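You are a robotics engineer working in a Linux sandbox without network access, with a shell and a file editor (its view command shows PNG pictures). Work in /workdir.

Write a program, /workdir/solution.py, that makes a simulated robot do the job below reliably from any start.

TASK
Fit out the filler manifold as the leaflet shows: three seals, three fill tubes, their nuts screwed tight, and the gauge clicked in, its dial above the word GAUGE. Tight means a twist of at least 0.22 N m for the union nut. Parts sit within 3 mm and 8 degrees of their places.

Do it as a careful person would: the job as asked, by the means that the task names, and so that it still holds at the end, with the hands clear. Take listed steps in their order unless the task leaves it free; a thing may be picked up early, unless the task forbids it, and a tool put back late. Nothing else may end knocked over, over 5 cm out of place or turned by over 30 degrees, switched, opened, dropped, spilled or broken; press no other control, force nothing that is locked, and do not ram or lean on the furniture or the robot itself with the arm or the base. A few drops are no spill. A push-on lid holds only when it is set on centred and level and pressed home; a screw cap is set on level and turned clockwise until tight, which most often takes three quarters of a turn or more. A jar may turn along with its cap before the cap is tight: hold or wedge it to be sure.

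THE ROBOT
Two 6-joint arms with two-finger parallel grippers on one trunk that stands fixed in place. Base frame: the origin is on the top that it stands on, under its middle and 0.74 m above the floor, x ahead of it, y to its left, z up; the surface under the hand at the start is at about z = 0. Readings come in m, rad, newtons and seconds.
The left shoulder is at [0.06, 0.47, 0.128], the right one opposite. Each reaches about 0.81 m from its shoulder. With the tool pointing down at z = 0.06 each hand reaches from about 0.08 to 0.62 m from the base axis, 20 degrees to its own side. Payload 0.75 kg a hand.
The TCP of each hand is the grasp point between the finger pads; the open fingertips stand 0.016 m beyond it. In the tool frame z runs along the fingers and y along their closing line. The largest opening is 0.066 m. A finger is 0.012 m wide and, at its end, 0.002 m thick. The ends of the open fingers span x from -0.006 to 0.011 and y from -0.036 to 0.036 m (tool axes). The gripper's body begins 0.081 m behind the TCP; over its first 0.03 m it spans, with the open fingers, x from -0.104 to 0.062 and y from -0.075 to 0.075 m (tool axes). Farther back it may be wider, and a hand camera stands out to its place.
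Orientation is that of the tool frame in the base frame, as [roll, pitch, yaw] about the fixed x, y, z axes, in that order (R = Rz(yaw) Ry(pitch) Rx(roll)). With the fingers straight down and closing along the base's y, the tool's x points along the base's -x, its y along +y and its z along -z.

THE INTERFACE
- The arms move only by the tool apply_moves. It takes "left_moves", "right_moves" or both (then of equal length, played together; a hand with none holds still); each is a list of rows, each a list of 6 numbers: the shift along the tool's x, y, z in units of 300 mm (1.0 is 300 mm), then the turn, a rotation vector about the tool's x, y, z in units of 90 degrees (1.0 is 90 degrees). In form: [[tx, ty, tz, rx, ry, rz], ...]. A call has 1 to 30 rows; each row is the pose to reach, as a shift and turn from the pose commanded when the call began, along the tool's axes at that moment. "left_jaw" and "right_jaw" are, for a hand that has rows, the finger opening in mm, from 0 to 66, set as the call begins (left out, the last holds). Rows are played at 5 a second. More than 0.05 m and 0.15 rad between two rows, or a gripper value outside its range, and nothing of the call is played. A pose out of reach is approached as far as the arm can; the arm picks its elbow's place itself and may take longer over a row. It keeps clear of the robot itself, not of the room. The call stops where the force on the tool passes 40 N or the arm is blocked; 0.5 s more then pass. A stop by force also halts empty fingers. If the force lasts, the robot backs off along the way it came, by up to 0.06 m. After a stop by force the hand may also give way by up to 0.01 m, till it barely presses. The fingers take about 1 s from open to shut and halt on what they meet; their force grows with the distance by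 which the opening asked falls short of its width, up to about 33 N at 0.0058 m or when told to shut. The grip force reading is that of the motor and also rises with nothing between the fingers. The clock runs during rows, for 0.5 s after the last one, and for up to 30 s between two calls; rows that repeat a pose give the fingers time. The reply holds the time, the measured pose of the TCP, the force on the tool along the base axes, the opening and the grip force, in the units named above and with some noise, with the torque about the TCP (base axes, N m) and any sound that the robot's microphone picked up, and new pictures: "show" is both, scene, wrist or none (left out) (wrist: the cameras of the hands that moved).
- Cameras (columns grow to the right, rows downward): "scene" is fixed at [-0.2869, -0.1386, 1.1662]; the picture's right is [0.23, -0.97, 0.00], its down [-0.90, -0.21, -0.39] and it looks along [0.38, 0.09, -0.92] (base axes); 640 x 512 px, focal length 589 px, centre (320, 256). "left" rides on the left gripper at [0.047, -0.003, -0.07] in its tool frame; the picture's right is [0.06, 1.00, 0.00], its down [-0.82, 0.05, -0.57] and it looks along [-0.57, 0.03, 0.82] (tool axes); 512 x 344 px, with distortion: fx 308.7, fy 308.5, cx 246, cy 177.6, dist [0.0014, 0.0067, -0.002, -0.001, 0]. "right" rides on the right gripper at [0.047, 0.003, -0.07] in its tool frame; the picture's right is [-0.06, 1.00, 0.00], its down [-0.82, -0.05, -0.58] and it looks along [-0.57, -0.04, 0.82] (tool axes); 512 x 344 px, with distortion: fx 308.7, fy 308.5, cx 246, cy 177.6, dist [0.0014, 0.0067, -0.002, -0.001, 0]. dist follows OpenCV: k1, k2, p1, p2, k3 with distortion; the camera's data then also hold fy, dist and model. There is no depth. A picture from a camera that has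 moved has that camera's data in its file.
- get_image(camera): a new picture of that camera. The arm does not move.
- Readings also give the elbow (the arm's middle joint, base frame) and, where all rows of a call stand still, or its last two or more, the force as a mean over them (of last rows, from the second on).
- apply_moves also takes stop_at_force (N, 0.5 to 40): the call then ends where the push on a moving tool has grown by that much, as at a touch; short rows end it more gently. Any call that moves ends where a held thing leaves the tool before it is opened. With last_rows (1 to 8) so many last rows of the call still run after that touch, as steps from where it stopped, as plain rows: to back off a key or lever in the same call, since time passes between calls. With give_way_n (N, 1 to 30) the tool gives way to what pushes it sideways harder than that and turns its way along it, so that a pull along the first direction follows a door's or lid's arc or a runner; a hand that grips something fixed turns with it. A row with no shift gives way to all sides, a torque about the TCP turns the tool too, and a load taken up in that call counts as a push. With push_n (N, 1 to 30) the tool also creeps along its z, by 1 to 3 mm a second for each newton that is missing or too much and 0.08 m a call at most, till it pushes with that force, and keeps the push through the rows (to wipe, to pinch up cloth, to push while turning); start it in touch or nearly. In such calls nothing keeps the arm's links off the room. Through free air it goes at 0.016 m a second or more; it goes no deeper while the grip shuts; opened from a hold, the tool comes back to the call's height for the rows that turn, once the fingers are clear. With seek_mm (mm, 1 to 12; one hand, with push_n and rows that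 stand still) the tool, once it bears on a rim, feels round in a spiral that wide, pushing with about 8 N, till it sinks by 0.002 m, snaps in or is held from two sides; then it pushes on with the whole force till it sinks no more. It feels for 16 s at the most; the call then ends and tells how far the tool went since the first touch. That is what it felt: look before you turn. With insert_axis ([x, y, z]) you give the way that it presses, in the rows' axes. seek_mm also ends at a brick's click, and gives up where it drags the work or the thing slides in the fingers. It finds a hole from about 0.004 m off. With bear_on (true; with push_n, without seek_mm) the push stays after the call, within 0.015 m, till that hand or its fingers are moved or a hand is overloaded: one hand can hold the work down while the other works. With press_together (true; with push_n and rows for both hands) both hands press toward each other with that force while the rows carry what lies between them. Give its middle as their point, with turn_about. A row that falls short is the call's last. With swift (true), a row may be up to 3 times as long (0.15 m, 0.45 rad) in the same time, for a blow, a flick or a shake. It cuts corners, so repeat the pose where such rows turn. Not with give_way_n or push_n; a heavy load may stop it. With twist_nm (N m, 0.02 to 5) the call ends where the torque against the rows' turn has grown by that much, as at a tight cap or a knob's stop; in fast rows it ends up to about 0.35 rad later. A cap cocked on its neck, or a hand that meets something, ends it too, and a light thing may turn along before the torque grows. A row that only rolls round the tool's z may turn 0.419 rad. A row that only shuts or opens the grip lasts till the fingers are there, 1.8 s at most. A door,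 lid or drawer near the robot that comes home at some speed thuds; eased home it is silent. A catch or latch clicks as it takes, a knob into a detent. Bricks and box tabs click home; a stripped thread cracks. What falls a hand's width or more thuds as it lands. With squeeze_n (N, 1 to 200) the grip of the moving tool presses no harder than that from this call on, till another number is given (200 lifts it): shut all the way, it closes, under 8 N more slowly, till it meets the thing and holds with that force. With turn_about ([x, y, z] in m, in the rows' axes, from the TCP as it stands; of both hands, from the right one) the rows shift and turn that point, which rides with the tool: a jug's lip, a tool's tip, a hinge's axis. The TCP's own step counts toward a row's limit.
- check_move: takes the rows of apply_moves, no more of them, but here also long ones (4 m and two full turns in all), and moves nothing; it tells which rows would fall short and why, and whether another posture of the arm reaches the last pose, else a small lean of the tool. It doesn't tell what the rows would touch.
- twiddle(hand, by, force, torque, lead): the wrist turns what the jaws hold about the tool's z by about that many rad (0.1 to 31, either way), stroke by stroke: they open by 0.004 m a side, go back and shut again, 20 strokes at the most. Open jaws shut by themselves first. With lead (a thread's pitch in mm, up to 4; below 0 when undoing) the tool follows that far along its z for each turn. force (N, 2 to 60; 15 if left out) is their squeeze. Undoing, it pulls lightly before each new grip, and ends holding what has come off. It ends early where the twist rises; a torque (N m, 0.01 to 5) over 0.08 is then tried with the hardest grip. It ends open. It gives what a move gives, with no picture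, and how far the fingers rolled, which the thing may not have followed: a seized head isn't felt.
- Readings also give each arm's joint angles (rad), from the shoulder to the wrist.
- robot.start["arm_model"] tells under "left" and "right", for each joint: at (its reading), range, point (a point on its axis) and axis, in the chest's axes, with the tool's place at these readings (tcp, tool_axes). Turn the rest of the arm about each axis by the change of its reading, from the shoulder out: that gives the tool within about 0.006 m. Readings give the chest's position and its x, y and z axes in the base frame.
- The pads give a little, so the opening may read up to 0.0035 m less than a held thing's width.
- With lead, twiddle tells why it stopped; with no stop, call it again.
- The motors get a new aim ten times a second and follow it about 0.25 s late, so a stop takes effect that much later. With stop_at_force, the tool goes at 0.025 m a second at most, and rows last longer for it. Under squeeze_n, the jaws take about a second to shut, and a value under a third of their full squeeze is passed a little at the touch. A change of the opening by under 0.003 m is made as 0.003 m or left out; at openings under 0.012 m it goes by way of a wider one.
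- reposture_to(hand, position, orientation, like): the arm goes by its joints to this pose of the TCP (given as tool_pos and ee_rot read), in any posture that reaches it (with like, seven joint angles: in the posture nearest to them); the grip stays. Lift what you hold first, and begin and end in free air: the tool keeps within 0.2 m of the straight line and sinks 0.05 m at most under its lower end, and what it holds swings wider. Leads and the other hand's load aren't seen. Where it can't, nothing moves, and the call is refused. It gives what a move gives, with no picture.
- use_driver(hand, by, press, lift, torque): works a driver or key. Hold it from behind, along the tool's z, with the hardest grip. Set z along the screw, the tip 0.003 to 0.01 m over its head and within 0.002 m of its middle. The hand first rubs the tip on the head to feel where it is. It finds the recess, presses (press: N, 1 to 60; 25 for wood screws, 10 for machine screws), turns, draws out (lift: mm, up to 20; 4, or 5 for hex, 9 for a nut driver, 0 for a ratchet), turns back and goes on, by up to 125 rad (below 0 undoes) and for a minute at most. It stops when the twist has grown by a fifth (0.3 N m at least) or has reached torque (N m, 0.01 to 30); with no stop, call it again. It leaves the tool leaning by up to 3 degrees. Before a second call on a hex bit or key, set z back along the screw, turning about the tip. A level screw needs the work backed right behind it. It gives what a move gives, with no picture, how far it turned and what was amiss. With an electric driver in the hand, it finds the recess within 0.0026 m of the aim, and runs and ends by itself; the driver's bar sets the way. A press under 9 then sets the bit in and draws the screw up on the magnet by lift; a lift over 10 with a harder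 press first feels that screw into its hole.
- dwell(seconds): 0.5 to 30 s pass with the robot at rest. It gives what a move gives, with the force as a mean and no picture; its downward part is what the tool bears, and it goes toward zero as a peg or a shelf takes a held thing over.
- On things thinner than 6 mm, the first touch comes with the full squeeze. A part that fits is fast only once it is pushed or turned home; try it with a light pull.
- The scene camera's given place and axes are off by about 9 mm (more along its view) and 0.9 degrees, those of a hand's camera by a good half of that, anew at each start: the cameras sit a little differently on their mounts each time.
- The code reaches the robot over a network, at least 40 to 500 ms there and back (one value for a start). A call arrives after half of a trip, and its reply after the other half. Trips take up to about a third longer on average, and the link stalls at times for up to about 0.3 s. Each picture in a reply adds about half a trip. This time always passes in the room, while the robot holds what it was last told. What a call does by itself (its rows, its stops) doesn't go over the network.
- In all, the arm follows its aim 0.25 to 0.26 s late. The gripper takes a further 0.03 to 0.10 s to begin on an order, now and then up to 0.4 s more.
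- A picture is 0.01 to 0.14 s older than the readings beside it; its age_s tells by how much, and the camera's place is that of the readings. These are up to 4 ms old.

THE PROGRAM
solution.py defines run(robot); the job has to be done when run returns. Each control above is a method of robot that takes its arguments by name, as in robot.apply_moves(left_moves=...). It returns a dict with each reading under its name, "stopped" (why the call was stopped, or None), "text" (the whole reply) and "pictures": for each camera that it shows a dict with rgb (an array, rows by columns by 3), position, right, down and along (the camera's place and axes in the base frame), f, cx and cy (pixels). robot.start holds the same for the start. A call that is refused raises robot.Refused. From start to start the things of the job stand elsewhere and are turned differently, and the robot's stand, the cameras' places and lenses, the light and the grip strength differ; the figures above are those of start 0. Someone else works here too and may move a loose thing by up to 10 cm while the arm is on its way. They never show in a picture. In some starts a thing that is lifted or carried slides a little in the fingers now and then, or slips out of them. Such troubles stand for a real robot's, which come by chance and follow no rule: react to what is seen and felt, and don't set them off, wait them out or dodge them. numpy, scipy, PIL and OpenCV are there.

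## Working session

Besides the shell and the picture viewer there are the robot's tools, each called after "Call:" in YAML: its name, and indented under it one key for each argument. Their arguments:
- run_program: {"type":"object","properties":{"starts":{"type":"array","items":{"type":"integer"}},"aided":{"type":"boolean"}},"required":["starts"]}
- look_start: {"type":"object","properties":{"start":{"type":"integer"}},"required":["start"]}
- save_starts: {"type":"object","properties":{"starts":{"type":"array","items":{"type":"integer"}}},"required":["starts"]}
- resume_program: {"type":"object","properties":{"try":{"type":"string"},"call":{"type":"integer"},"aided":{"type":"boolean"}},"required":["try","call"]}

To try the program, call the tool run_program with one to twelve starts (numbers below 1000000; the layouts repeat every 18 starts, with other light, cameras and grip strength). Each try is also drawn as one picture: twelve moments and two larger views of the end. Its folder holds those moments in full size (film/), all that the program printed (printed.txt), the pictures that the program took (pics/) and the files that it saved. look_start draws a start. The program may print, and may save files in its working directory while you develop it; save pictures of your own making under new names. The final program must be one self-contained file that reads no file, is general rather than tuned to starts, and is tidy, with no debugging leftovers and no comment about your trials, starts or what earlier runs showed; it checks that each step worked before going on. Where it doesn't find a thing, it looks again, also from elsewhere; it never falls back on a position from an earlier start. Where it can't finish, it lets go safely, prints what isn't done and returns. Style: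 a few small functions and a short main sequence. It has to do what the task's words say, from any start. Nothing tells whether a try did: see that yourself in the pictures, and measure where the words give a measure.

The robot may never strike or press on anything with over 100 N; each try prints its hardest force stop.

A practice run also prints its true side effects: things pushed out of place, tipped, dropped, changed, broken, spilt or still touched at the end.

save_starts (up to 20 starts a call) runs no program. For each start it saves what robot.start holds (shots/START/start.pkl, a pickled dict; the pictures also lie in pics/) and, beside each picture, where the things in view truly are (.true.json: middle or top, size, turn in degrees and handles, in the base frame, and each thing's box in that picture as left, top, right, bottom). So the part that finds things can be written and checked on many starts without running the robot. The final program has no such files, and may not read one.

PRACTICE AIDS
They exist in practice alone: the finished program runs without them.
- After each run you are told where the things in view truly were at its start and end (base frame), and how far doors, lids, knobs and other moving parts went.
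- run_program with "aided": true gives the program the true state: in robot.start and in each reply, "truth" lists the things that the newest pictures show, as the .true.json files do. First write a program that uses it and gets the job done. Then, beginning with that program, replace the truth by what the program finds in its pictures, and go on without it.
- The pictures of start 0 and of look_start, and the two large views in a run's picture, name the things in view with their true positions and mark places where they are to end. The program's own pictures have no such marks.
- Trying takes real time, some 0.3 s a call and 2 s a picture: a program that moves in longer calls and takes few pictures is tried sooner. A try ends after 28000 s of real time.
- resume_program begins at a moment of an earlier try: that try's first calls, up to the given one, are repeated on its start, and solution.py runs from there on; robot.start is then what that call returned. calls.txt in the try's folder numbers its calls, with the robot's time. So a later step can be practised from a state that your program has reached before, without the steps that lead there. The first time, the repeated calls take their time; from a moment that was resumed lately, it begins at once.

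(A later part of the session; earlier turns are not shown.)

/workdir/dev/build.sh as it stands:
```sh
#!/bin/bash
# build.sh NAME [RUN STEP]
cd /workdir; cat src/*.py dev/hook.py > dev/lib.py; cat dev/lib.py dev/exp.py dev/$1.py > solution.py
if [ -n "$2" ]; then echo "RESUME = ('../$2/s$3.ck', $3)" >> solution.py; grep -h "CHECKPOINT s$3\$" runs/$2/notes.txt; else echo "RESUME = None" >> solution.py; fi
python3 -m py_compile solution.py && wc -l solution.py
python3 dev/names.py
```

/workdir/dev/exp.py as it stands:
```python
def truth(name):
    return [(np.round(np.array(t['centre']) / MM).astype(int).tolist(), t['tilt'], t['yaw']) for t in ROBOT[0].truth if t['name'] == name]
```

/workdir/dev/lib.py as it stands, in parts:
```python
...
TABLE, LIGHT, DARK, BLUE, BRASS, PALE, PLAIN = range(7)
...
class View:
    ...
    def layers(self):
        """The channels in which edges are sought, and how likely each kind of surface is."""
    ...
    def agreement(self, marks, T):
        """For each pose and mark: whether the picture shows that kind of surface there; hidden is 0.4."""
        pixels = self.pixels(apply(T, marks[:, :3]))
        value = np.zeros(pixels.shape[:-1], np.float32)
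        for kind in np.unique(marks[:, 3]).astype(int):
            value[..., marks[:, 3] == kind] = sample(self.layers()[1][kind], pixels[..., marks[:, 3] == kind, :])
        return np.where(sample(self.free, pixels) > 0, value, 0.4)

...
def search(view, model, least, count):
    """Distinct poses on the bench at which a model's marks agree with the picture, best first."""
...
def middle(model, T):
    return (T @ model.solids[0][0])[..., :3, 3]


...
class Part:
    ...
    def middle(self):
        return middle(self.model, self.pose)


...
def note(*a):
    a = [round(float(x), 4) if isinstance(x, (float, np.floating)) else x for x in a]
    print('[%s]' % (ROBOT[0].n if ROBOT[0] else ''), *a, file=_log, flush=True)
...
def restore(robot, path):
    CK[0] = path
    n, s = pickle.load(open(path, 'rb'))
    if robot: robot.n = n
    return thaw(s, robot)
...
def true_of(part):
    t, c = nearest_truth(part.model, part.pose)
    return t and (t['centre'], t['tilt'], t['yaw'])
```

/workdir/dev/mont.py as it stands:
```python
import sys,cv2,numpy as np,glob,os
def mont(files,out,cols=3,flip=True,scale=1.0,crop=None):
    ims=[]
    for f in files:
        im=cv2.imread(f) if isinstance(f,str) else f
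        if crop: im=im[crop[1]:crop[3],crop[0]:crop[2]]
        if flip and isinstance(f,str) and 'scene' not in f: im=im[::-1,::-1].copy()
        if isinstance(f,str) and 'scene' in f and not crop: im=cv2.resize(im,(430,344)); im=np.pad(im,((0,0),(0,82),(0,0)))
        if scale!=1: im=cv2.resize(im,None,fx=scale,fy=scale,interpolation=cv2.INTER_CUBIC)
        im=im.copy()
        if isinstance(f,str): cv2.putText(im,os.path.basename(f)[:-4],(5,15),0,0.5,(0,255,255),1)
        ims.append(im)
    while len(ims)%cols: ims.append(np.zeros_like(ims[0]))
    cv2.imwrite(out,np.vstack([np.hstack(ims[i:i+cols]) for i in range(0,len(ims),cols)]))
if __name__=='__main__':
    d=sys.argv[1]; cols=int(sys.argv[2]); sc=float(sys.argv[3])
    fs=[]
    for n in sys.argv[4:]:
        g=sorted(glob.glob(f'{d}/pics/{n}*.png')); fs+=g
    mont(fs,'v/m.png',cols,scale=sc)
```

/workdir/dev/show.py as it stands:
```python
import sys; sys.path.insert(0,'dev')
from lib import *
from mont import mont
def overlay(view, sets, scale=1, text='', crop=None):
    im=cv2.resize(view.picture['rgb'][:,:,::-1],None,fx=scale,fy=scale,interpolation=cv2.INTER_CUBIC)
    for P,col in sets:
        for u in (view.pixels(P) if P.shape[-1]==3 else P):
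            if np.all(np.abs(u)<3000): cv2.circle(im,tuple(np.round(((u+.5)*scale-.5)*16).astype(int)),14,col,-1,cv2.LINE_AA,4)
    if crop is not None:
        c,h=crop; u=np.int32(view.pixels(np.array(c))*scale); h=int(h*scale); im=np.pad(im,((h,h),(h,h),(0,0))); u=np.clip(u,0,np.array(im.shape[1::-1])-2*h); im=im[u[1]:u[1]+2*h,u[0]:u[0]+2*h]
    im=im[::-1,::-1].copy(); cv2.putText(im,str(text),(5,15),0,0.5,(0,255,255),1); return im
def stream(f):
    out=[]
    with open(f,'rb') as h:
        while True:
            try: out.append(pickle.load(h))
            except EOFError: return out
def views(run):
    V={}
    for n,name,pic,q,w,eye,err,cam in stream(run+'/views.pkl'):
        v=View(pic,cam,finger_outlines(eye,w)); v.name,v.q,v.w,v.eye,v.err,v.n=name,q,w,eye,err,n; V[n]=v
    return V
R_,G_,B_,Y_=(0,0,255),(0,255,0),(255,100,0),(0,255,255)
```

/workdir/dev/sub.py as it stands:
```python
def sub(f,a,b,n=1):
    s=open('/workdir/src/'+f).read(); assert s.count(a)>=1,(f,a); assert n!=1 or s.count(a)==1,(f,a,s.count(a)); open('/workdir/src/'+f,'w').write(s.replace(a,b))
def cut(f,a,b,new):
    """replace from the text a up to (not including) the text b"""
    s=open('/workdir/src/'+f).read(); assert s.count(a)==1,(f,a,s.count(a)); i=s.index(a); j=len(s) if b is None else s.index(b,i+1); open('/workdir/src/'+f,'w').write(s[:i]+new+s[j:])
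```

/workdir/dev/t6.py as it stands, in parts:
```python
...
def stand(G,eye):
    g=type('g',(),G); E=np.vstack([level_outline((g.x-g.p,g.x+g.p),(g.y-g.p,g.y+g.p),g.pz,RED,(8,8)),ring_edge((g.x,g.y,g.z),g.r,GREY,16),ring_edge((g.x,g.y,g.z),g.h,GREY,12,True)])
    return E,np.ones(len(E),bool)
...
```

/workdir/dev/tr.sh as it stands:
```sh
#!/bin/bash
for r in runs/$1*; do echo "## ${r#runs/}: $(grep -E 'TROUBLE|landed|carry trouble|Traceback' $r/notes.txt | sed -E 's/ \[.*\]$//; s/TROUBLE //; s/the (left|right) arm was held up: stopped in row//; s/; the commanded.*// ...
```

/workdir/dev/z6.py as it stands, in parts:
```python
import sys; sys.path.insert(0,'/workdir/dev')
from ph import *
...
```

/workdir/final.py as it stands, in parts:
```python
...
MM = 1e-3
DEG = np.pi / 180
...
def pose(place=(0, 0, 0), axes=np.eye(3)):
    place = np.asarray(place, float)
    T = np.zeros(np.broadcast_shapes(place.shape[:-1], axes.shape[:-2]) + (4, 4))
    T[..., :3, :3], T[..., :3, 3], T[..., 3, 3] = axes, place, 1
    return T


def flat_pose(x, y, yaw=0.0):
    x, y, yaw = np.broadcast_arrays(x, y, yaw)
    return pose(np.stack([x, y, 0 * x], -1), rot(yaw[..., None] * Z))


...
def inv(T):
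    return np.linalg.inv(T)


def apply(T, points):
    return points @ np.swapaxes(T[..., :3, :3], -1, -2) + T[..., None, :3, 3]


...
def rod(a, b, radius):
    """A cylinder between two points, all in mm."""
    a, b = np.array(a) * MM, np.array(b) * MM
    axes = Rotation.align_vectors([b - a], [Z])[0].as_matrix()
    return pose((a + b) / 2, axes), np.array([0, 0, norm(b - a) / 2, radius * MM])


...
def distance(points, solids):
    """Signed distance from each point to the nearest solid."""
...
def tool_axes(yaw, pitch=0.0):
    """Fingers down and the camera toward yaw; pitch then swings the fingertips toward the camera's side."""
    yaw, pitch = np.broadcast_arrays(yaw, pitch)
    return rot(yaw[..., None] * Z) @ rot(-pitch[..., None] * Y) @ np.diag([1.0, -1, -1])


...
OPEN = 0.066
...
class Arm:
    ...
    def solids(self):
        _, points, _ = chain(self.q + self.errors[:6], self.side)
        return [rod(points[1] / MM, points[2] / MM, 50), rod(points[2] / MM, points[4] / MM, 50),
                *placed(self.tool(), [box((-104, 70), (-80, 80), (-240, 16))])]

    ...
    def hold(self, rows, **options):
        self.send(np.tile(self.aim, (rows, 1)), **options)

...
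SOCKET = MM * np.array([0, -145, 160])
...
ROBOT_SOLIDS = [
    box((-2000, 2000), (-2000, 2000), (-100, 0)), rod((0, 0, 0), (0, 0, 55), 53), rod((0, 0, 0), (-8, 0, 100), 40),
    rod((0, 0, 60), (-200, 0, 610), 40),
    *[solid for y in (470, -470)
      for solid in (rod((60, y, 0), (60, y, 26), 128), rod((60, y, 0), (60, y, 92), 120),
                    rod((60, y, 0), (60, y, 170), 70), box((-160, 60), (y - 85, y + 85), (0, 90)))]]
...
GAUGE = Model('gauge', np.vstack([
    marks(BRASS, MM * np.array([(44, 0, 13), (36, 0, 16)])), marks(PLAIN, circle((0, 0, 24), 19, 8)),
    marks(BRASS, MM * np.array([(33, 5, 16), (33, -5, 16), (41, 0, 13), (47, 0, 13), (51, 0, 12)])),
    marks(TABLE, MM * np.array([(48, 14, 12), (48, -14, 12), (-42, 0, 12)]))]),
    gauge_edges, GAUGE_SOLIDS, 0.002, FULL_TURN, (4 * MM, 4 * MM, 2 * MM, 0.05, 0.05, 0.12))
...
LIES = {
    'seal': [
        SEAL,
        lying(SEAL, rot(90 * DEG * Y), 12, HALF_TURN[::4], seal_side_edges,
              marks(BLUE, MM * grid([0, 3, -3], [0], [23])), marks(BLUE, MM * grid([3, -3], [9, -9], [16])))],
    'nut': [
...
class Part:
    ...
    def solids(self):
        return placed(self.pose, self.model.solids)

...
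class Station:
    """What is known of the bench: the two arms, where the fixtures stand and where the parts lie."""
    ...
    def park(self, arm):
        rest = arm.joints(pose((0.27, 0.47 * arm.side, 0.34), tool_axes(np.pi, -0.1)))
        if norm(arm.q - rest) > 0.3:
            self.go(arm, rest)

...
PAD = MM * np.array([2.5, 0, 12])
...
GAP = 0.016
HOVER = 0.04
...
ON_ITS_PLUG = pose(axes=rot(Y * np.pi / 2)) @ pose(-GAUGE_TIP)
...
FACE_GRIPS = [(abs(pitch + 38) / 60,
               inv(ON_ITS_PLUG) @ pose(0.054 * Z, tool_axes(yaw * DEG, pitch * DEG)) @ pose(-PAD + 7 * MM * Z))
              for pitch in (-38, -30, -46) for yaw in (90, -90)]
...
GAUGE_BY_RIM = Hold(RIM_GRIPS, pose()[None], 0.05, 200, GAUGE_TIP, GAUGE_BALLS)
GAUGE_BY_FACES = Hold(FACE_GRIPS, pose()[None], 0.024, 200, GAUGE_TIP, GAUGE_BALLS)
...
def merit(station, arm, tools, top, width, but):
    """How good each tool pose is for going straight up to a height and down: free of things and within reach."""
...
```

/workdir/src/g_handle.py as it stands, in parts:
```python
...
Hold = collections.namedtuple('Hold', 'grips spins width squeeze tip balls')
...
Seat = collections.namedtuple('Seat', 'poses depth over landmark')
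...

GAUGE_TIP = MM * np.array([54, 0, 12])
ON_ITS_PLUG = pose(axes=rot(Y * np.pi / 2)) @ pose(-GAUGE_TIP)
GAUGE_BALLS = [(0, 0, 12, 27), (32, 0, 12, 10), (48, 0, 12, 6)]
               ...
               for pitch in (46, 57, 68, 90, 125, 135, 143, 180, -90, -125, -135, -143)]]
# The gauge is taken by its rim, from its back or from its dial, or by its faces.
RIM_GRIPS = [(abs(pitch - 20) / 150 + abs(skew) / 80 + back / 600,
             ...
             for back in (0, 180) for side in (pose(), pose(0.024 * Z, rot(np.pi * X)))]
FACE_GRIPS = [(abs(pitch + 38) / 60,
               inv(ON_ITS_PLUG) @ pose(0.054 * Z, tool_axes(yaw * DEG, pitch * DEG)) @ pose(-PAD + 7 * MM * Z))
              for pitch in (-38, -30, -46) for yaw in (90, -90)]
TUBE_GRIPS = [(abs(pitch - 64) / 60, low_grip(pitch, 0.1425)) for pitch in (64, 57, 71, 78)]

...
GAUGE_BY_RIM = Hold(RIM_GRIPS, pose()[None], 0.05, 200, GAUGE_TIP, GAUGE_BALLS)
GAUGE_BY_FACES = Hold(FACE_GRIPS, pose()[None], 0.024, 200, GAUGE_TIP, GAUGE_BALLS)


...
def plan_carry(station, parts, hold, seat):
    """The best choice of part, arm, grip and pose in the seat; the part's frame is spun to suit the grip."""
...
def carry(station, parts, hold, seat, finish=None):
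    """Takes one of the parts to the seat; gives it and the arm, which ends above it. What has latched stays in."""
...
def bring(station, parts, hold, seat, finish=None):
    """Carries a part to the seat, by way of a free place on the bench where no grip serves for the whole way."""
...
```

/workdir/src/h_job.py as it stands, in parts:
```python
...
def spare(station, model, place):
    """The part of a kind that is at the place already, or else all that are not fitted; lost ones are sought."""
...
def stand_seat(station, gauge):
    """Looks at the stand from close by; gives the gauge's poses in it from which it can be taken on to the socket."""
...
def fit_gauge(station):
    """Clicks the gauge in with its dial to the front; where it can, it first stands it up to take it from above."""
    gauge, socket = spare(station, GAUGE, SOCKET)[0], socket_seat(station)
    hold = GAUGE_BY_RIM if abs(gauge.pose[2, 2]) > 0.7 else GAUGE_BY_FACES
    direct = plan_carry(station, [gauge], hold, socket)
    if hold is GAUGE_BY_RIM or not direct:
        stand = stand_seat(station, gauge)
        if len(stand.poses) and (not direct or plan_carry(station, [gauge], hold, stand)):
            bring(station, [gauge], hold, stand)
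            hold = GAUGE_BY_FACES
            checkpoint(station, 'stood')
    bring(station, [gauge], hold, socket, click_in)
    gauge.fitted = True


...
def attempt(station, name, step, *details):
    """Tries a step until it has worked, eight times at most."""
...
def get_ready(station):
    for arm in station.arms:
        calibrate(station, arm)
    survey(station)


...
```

View /workdir/v/m.png

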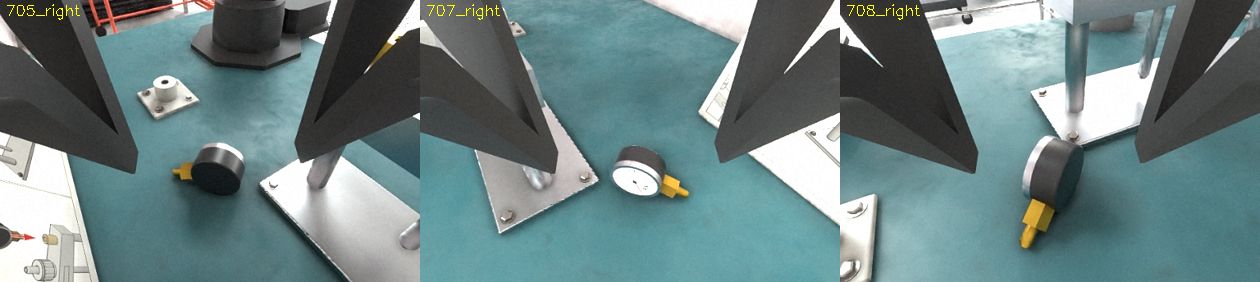

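```bash
cd /workdir; dev/build.sh full >/dev/null; cp final.py solution.py; cat > dev/feas.py <<'E'
import sys; sys.path.insert(0,'dev')
import lib; from lib import *
lib.note=lambda *a:None
def face(pitches,yaws=(90,-90)):
    return [(0, inv(ON_ITS_PLUG) @ pose(0.054 * Z, tool_axes(y * DEG, p * DEG)) @ pose(-PAD + 7 * MM * Z)) for p in pitches for y in yaws]
def can(st,part,hold,poses):
    ok=np.zeros(len(poses),bool); w=min(hold.width+GAP,OPEN)
    for arm in st.arms:
        for c,g in hold.grips:
            i=np.flatnonzero(~ok)
            if not len(i): break
            T=(poses[i,None]@hold.spins@g)
            ok[i]=np.isfinite(merit(st,arm,T.reshape(-1,4,4),HOVER,w,part)).reshape(len(i),-1).any(1)
    return ok
def sample_poses(st,lie,hold,centre,n=250,sd=0.07):
    rng=np.random.default_rng(1)
    xy=centre[rng.integers(len(centre),size=8*n),:2]+rng.normal(0,sd,(8*n,2))
    P=flat_pose(xy[:,0],xy[:,1],rng.uniform(-3.14,3.14,8*n))@lie.rest
    b=MM*np.array(hold.balls); real=st.fixtures+[rod((60,y,0),(60,y,26),108) for y in(470,-470)]+ROBOT_SOLIDS[1:2]
    return P[(distance(apply(P,b[:,:3]),real)-b[:,3]).min(1)>-0.003][:n]
if __name__=='__main__':
  for run in sys.argv[1:]:
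    st=restore(None,f'runs/{run}/s13.ck'); g=[p for p in st.parts if p.model is GAUGE][0]; st.parts.remove(g)
    c=np.array([st.stand[:3,3],apply(st.manifold,SOCKET[None])[0]])
    for k,lie in enumerate(LIES['gauge']):
        P=sample_poses(st,lie,GAUGE_BY_RIM,c)
        if k<2: print(run,'flat',k,can(st,g,GAUGE_BY_RIM,P).mean())
        else: print(run,'edge',k,[can(st,g,GAUGE_BY_FACES._replace(grips=G),P).mean().round(2) for G in (FACE_GRIPS,FACE_GRIPS+face((38,55,-55,67,-67,78,-78)),FACE_GRIPS+face((38,55,-55,67,-67,78,-78,90,-90,105,-105,120,-120,20,-20)))])
E
python3 dev/feas.py 046_start162 046_start167
```

```text
046_start162 flat 0 0.916
046_start162 flat 1 0.916
046_start162 edge 2 [np.float64(0.44), np.float64(0.84), np.float64(0.92)]
046_start162 edge 3 [np.float64(0.44), np.float64(0.84), np.float64(0.92)]
046_start167 flat 0 0.888
046_start167 flat 1 0.888
046_start167 edge 2 [np.float64(0.3), np.float64(0.8), np.float64(0.86)]
046_start167 edge 3 [np.float64(0.3), np.float64(0.8), np.float64(0.86)]
```

```bash
cd /workdir; python3 - <<'E'
import sys; sys.path.insert(0,'/workdir/dev')
from sub import *
cut('g_handle.py','FACE_GRIPS = [','TUBE_GRIPS = ','')
sub('g_handle.py','''GAUGE_TIP = MM * np.array([54, 0, 12])
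''','''def face_grips(pitches):
    """Pads on the gauge's dial and back; pitch counts from the way in which its stem points."""
    return [(abs(pitch + 38) / 60,
             inv(ON_ITS_PLUG) @ pose(0.054 * Z, tool_axes(yaw * DEG, pitch * DEG)) @ pose(-PAD + 7 * MM * Z))
            for pitch in pitches for yaw in (90, -90)]


GAUGE_TIP = MM * np.array([54, 0, 12])
''')
sub('g_handle.py','# The gauge is taken by its rim, from its back or from its dial, or by its faces.','# A gauge that lies flat is taken by its rim, from its back or from its dial.')
sub('g_handle.py','''GAUGE_BY_FACES = Hold(FACE_GRIPS, pose()[None], 0.024, 200, GAUGE_TIP, GAUGE_BALLS)
''','''GAUGE_BY_FACES = Hold(face_grips((-38, -30, -46)), pose()[None], 0.024, 200, GAUGE_TIP, GAUGE_BALLS)
GAUGE_ON_EDGE = GAUGE_BY_FACES._replace(
    grips=face_grips((-38, -30, -46, -55, -67, -78, -90, -105, -120, -20, 20, 38, 55, 67, 78, 90, 105, 120)))
''')
cut('h_job.py','    hold = GAUGE_BY_RIM if abs(','            hold = GAUGE_BY_FACES\n','''    flat = abs(gauge.pose[2, 2]) > 0.7
    hold, first_hold = (GAUGE_BY_RIM, GAUGE_BY_RIM) if flat else (GAUGE_BY_FACES, GAUGE_ON_EDGE)
    direct = plan_carry(station, [gauge], hold, socket)
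    if flat or not direct:
        stand = stand_seat(station, gauge)
        if len(stand.poses) and (not direct or plan_carry(station, [gauge], first_hold, stand)):
            bring(station, [gauge], first_hold, stand)
''')
E
cat > dev/edge.py <<'E'
@harness
def run(robot):
    station = Station(robot); get_ready(station)
    rng = np.random.default_rng(int(abs(station.manifold[0, 3]) * 1e7) % 1000)
    def stand_up(station):
        g = spare(station, GAUGE, SOCKET)[0]
        if not g.seat: bring(station, [g], GAUGE_BY_RIM if abs(g.pose[2, 2]) > 0.7 else GAUGE_ON_EDGE, stand_seat(station, g))
    def lay(station, last):
        stand_up(station); g = spare(station, GAUGE, SOCKET)[0]
        P = station.manifold @ flat_pose(*rng.uniform([-0.16, -0.42, -np.pi], [0.18, -0.05, np.pi], (400, 3)).T) @ LIES['gauge'][2 + rng.integers(2)].rest
        b = MM * np.array(GAUGE_BALLS); P = P[(distance(apply(P, b[:, :3]), station.solids(station.left, g, False)[1:]) - b[:, 3]).min(1) > 0.015]
        old = np.max([merit(station, a, P @ grip, HOVER, 0.04, g) for a in station.arms for _, grip in GAUGE_BY_FACES.grips], 0)
        P = P[np.isinf(old)]
        for _ in range(30):
            seat = Seat(P[rng.integers(len(P), size=2)], 0, HOVER, None)
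            if plan_carry(station, [g], GAUGE_ON_EDGE, seat): break
        carry(station, [g], GAUGE_ON_EDGE, seat); g.doubtful = True
    out = []
    for k in range(4):
        note('=====', k)
        if not attempt(station, 'lay', lay, k): break
        where = true_of([p for p in station.parts if p.model is GAUGE][0]); n = robot.n
        ok = attempt(station, 'up', stand_up if k < 3 else fit_gauge)
        out.append((ok, robot.n - n)); note('RESULT', where, ok)
    print(out, attempt(station, 'check', check_gauge))
    for arm in station.arms: station.park(arm)
E
dev/build.sh edge; sed -n '/^def fit_gauge/,/^def check/p' src/h_job.py
```

```text
2017 solution.py
def fit_gauge(station):
    """Clicks the gauge in with its dial to the front; where it can, it first stands it up to take it from above."""
    gauge, socket = spare(station, GAUGE, SOCKET)[0], socket_seat(station)
    flat = abs(gauge.pose[2, 2]) > 0.7
    hold, first_hold = (GAUGE_BY_RIM, GAUGE_BY_RIM) if flat else (GAUGE_BY_FACES, GAUGE_ON_EDGE)
    direct = plan_carry(station, [gauge], hold, socket)
    if flat or not direct:
        stand = stand_seat(station, gauge)
        if len(stand.poses) and (not direct or plan_carry(station, [gauge], first_hold, stand)):
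            bring(station, [gauge], first_hold, stand)
            hold = GAUGE_BY_FACES
            checkpoint(station, 'stood')
    bring(station, [gauge], hold, socket, click_in)
    gauge.fitted = True


def check_gauge(station):
```

Call:
run_program:
  starts: [172,167,171,162]
  aided: true

```text
start 172: the program ran to its end; ended at 1300 s after 477 calls; force stops 0; side effects: none; picture: runs/049_start172/film.png
truly, at the start (base frame, m): tube seal middle [0.362, -0.129, 0.005], turned 23.0 degrees; fill tube middle [0.135, 0.26, 0.089], turned -90.0 degrees; tube seal middle [0.167, -0.254, 0.005], turned -2.0 degrees; fill tube middle [0.2, 0.26, 0.089], turned -90.0 degrees; tube seal middle [0.351, -0.075, 0.005], turned 74.0 degrees; fill tube middle [0.265, 0.26, 0.089], turned -90.0 degrees; union nut middle [0.311, 0.095, 0.012], turned -83.0 degrees; union nut middle [0.257, -0.291, 0.012], turned -41.0 degrees; union nut middle [0.044, -0.238, 0.012], turned 175.0 degrees; pressure gauge middle [0.352, -0.243, 0.012], turned -58.0 degrees; leaflet middle [0.51, -0.39, 0.133], turned -92.0 degrees
truly, at the end (base frame, m): tube seal middle [0.362, -0.129, 0.005], turned 23.0 degrees; fill tube middle [0.135, 0.26, 0.089], turned -90.0 degrees; tube seal middle [0.167, -0.254, 0.005], turned -2.0 degrees; fill tube middle [0.2, 0.26, 0.089], turned -90.0 degrees; tube seal middle [0.351, -0.075, 0.005], turned 74.0 degrees; fill tube middle [0.265, 0.26, 0.089], turned -90.0 degrees; union nut middle [0.311, 0.095, 0.012], turned -83.0 degrees; union nut middle [0.257, -0.291, 0.012], turned -41.0 degrees; union nut middle [0.044, -0.238, 0.012], turned 175.0 degrees; pressure gauge middle [0.21, -0.155, 0.186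], turned -90.0 degrees; leaflet middle [0.51, -0.39, 0.133], turned -92.0 degrees
[(True, 29), (True, 36), (True, 199), (True, 58)] True

start 167: the program ran to its end; ended at 821 s after 302 calls; force stops 0; side effects: none; picture: runs/049_start167/film.png
truly, at the start (base frame, m): tube seal middle [0.174, 0.348, 0.005], turned -164.0 degrees; fill tube middle [0.085, 0.21, 0.089], turned -90.0 degrees; tube seal middle [0.28, 0.066, 0.005], turned 155.0 degrees; fill tube middle [0.15, 0.21, 0.089], turned -90.0 degrees; tube seal middle [0.141, -0.354, 0.005], turned 21.0 degrees; fill tube middle [0.215, 0.21, 0.089], turned -90.0 degrees; union nut middle [0.234, -0.298, 0.012], turned -96.0 degrees; union nut middle [-0.039, -0.264, 0.012], turned -86.0 degrees; union nut middle [0.351, -0.114, 0.012], turned 110.0 degrees; pressure gauge middle [0.037, -0.254, 0.012], turned -176.0 degrees; leaflet middle [0.423, -0.48, 0.133], turned -88.0 degrees
truly, at the end (base frame, m): tube seal middle [0.174, 0.348, 0.005], turned -164.0 degrees; fill tube middle [0.085, 0.21, 0.089], turned -90.0 degrees; tube seal middle [0.28, 0.066, 0.005], turned 155.0 degrees; fill tube middle [0.15, 0.21, 0.089], turned -90.0 degrees; tube seal middle [0.141, -0.354, 0.005], turned 21.0 degrees; fill tube middle [0.215, 0.21, 0.089], turned -90.0 degrees; union nut middle [0.234, -0.298, 0.012], turned -96.0 degrees; union nut middle [-0.039, -0.264, 0.012], turned -86.0 degrees; union nut middle [0.351, -0.114, 0.012], turned 110.0 degrees; pressure gauge middle [0.16, -0.205, 0.186], turned -90.0 degrees; leaflet middle [0.423, -0.48, 0.133], turned -88.0 degrees
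[(True, 29), (True, 28), (True, 29), (True, 56)] True

start 171: the program ran to its end; ended at 623 s after 171 calls; force stops 0; side effects: none; picture: runs/049_start171/film.png
truly, at the start (base frame, m): tube seal middle [0.156, 0.101, 0.005], turned -96.0 degrees; fill tube middle [-0.015, 0.31, 0.089], turned -90.0 degrees; tube seal middle [0.174, 0.224, 0.005], turned -129.0 degrees; fill tube middle [0.05, 0.31, 0.089], turned -90.0 degrees; tube seal middle [0.165, 0.039, 0.005], turned -141.0 degrees; fill tube middle [0.115, 0.31, 0.089], turned -90.0 degrees; union nut middle [0.175, -0.091, 0.012], turned 123.0 degrees; union nut middle [0.123, -0.239, 0.012], turned -104.0 degrees; pressure gauge middle [-0.124, -0.131, 0.012], turned 72.0 degrees; leaflet middle [0.346, -0.319, 0.133], turned -87.0 degrees
truly, at the end (base frame, m): tube seal middle [0.156, 0.101, 0.005], turned -96.0 degrees; fill tube middle [-0.015, 0.31, 0.089], turned -90.0 degrees; tube seal middle [0.174, 0.224, 0.005], turned -129.0 degrees; fill tube middle [0.05, 0.31, 0.089], turned -90.0 degrees; tube seal middle [0.165, 0.039, 0.005], turned -141.0 degrees; fill tube middle [0.115, 0.31, 0.089], turned -90.0 degrees; union nut middle [0.175, -0.091, 0.012], turned 123.0 degrees; union nut middle [0.123, -0.239, 0.012], turned -104.0 degrees; pressure gauge middle [-0.124, -0.131, 0.012], turned 72.0 degrees; leaflet middle [0.346, -0.319, 0.133], turned -87.0 degrees
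Gave up on lay: no arm can carry the gauge.
Gave up on check: the gauge is not seen in its place.
[] False

start 162: the program ran to its end; ended at 795 s after 332 calls; force stops 0; side effects: none; picture: runs/049_start162/film.png
truly, at the start (base frame, m): tube seal middle [0.374, -0.033, 0.005], turned 160.0 degrees; fill tube middle [0.135, 0.26, 0.089], turned -90.0 degrees; tube seal middle [0.085, -0.097, 0.005], turned 148.0 degrees; fill tube middle [0.2, 0.26, 0.089], turned -90.0 degrees; tube seal middle [0.102, -0.197, 0.005], turned 59.0 degrees; fill tube middle [0.265, 0.26, 0.089], turned -90.0 degrees; union nut middle [0.091, -0.31, 0.012], turned -39.0 degrees; union nut middle [0.201, -0.285, 0.012], turned -139.0 degrees; union nut middle [0.015, -0.246, 0.012], turned 47.0 degrees; pressure gauge middle [0.275, -0.48, 0.012], turned 135.0 degrees; leaflet middle [0.462, -0.394, 0.133], turned -89.0 degrees
truly, at the end (base frame, m): tube seal middle [0.374, -0.033, 0.005], turned 160.0 degrees; fill tube middle [0.135, 0.26, 0.089], turned -90.0 degrees; tube seal middle [0.085, -0.097, 0.005], turned 148.0 degrees; fill tube middle [0.2, 0.26, 0.089], turned -90.0 degrees; tube seal middle [0.102, -0.197, 0.005], turned 59.0 degrees; fill tube middle [0.265, 0.26, 0.089], turned -90.0 degrees; union nut middle [0.091, -0.31, 0.012], turned -39.0 degrees; union nut middle [0.201, -0.285, 0.012], turned -139.0 degrees; union nut middle [0.015, -0.246, 0.012], turned 47.0 degrees; pressure gauge middle [0.21, -0.155, 0.186], turned -89.0 degrees; leaflet middle [0.462, -0.394, 0.133], turned -89.0 degrees
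[(True, 33), (True, 30), (True, 33), (True, 72)] True
```

```bash
cd /workdir; cp dev/final_048.py solution.py; dev/tr.sh 049 | cut -c1-520; for d in runs/049_*; do echo $d; grep -E "RESULT|plan gauge" $d/notes.txt | uniq | awk '/RESULT/{print; next} {printf "%s %s p%.0f m%.1f | ", $1,$5,$7,$4}' | cut -c1-260; done
```

```text
## 049_start162: [78] lay no arm can carry the gauge;[80] lay no arm can carry the gauge;[82] lay no arm can carry the gauge;[84] lay no arm can carry the gauge;[86] lay no arm can carry the gauge;[137] lay no arm can carry the gauge;[269] fit_gauge  6 (right hand): the held thing left the tool;
## 049_start167: [129] lay no arm can carry the gauge;[131] lay no arm can carry the gauge;[133] lay no arm can carry the gauge;[224] lay no arm can carry the gauge;
## 049_start171: [49] lay no arm can carry the gauge;[59] lay no arm can carry the gauge;[69] lay no arm can carry the gauge;[79] lay no arm can carry the gauge;[89] lay no arm can carry the gauge;[99] lay no arm can carry the gauge;[109] lay no arm can carry the gauge;[119] lay no arm can carry the gauge;[125] check_gauge the gauge is not seen in its place;[131] check_gauge the gauge is not seen in its place;[137] check_gauge the gauge is not seen in its place;[143] check_gauge the gauge is not seen in its place;[
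## 049_start172: [49] lay something is in the way of the gauge;[83] lay no arm can carry the gauge;[152] stand_up no arm can carry the gauge;[208] stand_up no gauge was found;[236] stand_up no gauge was found;[268] stand_up no gauge was found;[297] stand_up no gauge was found;[329] stand_up no gauge was found;[353] stand_up the gauge is not where it was;
runs/049_start162
[54] right p11 m-0.3 | [88] right p-20 m-1.0 | [112] right p46 m-1.2 | [137] RESULT ([0.313, -0.151, 0.019], 67, 65.0) True
[139] right p-20 m-1.4 | [167] right p47 m-0.7 | [189] RESULT ([0.325, -0.18, 0.019], 67, 56.0) True
[189] right p-67 m-0.6 | [212] right p0 m-0.7 | [237] RESULT ([0.308, -0.257, 0.019], 67, -141.0) True
[237] right p-67 m-0.7 | [261] right p0 m-1.1 | [278] right p-0 m-1.5 | [300] right p-38 m-0.1 | [327] RESULT ([0.346, -0.079, 0.019], 67, 109.0) True
runs/049_start167
[59] right p36 m-0.6 | [83] right p38 m-1.8 | [106] right p-11 m-1.6 | [129] RESULT ([0.018, -0.287, 0.019], 67, -161.0) True
[135] right p55 m-2.5 | [158] right p-11 m-1.8 | [179] RESULT ([0.05, -0.14, 0.019], 67, -79.0) True
[179] right p-78 m-1.5 | [202] right p-11 m-1.6 | [224] RESULT ([0.007, -0.203, 0.019], 67, 170.0) True
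[226] right p67 m-3.0 | [248] right p-11 m-2.5 | [269] right p-38 m-0.5 | [298] RESULT ([0.075, -0.286, 0.019], 67, 92.0) True
runs/049_start171
runs/049_start172
[46] right p24 m-0.6 | [54] right p11 m-1.2 | [85] right p55 m-1.7 | [109] right p-12 m-1.7 | [130] RESULT ([0.075, -0.068, 0.019], 67, -86.0) True
[130] right p-55 m-1.0 | [161] right p0 m-1.4 | [181] RESULT ([0.16, -0.317, 0.019], 67, -27.0) True
[181] right p-67 m-0.9 | [350] right p24 m-0.9 | [373] right p-11 m-1.1 | [396] RESULT ([0.125, -0.242, 0.019], 67, 108.0) True
[396] right p-67 m-0.6 | [421] right p0 m-0.7 | [447] right p-38 m-0.1 | [472] RESULT ([0.078, -0.138, 0.019], 67, 109.0) True
```

```bash
cd /workdir; cmp solution.py dev/final_048.py && echo "solution.py is the last final"; awk -F'[][]' '$2>=200 && $2<=352' runs/049_start172/notes.txt | grep -E "lie|examined|TROUBLE|again" | cut -c1-150 | head -24; ls runs/*_start117/s13.ck runs/*_start1[35]3/s13.ck 2>/dev/null
```

```text
solution.py is the last final
[202]   lie [0. 0. 1.] 0.01 [0.21 0.21 0.57] 0.6605 [ 113.813 -227.952   13.362] [ 0.005 -0.007  1.   ]
[202]   lie [0. 0. 1.] 0.2 [0.18 0.47 0.48] 0.5907 [ 117.5   -227.93    20.834] [-0.047 -0.316  0.948]
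[202]   lie [0. 0. 1.] 0.01 [0.1  0.24 0.09] 0.5192 [ 133.457 -235.207   13.892] [-0.001  0.003  1.   ]
[202]   lie [0. 0. 1.] 0.2 [0.13 0.17 0.25] 0.4401 [ 118.074 -228.618   24.338] [-0.292  0.017  0.956]
[202] examined gauge 0.4133 (array([ 113.813, -227.952,   13.362]), array([ 0.005, -0.007,  1.   ])) ([0.125, -0.242, 0.019], 67, 108.0)
[208] TROUBLE stand_up no gauge was found
[236] TROUBLE stand_up no gauge was found
[268] TROUBLE stand_up no gauge was found
[297] TROUBLE stand_up no gauge was found
[329] TROUBLE stand_up no gauge was found
runs/040_start117/s13.ck
```

```bash
cd /workdir; cat > dev/ed2.py <<'E'
import sys; sys.path.insert(0,'dev')
from show import *
import lib; lib.note=lambda *a:None
V=views('runs/049_start172'); ns=[n for n in V if 190<n<=202]; print(ns)
ims=[]
for n in ns[-3:]:
    v=V[n]; r=[]
    for k in (2,3):
        lie=LIES['gauge'][k]; G=search(v,lie,0.3,4)
        r.append([(round(float(v.agreement(lie.marks,T).mean()),2),(middle(GAUGE,T)[:2]/MM).round().tolist()) for T in G[:2]])
    print(n,r)
    ims.append(overlay(v,[],1,n)); ims.append(cv2.cvtColor(np.uint8(255*v.layers()[1][BRASS])[::-1,::-1],cv2.COLOR_GRAY2BGR))
mont(ims[::2]+ims[1::2],'v/m.png',3,scale=0.7)
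E
python3 dev/ed2.py
```

```text
[199, 201, 202]
199 [[(0.76, [-46.0, -673.0]), (0.71, [306.0, -193.0])], [(0.76, [-46.0, -673.0]), (0.73, [-30.0, -670.0])]]
201 [[(0.78, [259.0, 174.0]), (0.78, [265.0, 195.0])], [(0.78, [259.0, 174.0]), (0.78, [265.0, 195.0])]]
202 [[(0.72, [108.0, -83.0]), (0.7, [94.0, -43.0])], [(0.72, [108.0, -83.0]), (0.72, [105.0, -64.0])]]
```

View /workdir/v/m.png

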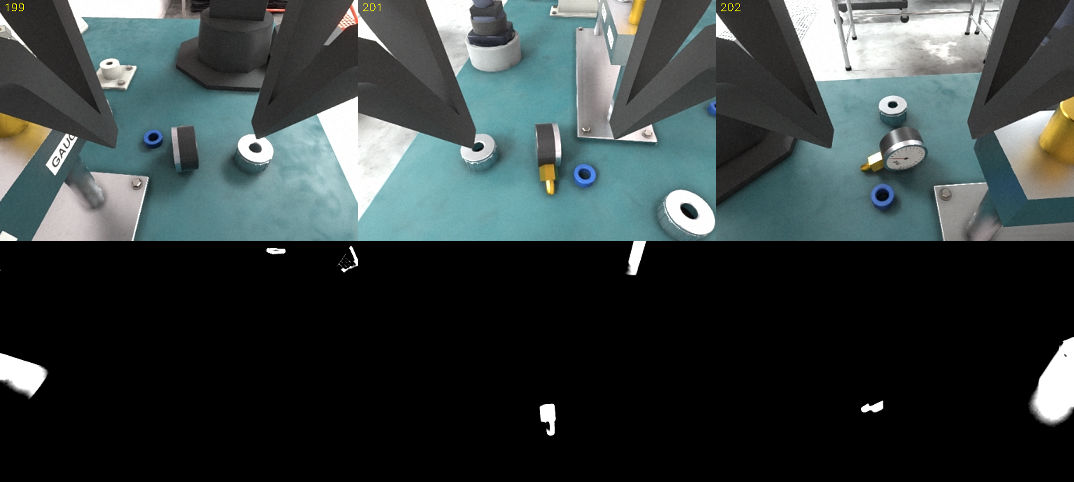

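```bash
cd /workdir; ls; wc -l src/*.py; cat dev/final.sh; cat dev/build.sh
```

```text
__pycache__
dev
final.py
pics
runs
shots
solution.py
src
start0
v
  194 src/a_space.py
  225 src/b_arm.py
  247 src/c_vision.py
  262 src/d_models.py
  180 src/e_calib.py
  164 src/f_survey.py
  391 src/g_handle.py
  240 src/h_job.py
 1903 total
#!/bin/bash
cd /workdir; cat src/*.py | grep -vE '^ *(note|checkpoint)\(' > final.py; python3 -m py_compile final.py && wc -l final.py
python3 -m pyflakes final.py 2>/dev/null
#!/bin/bash
# build.sh NAME [RUN STEP]
cd /workdir; cat src/*.py dev/hook.py > dev/lib.py; cat dev/lib.py dev/exp.py dev/$1.py > solution.py
if [ -n "$2" ]; then echo "RESUME = ('../$2/s$3.ck', $3)" >> solution.py; grep -h "CHECKPOINT s$3\$" runs/$2/notes.txt; else echo "RESUME = None" >> solution.py; fi
python3 -m py_compile solution.py && wc -l solution.py
python3 dev/names.py
```

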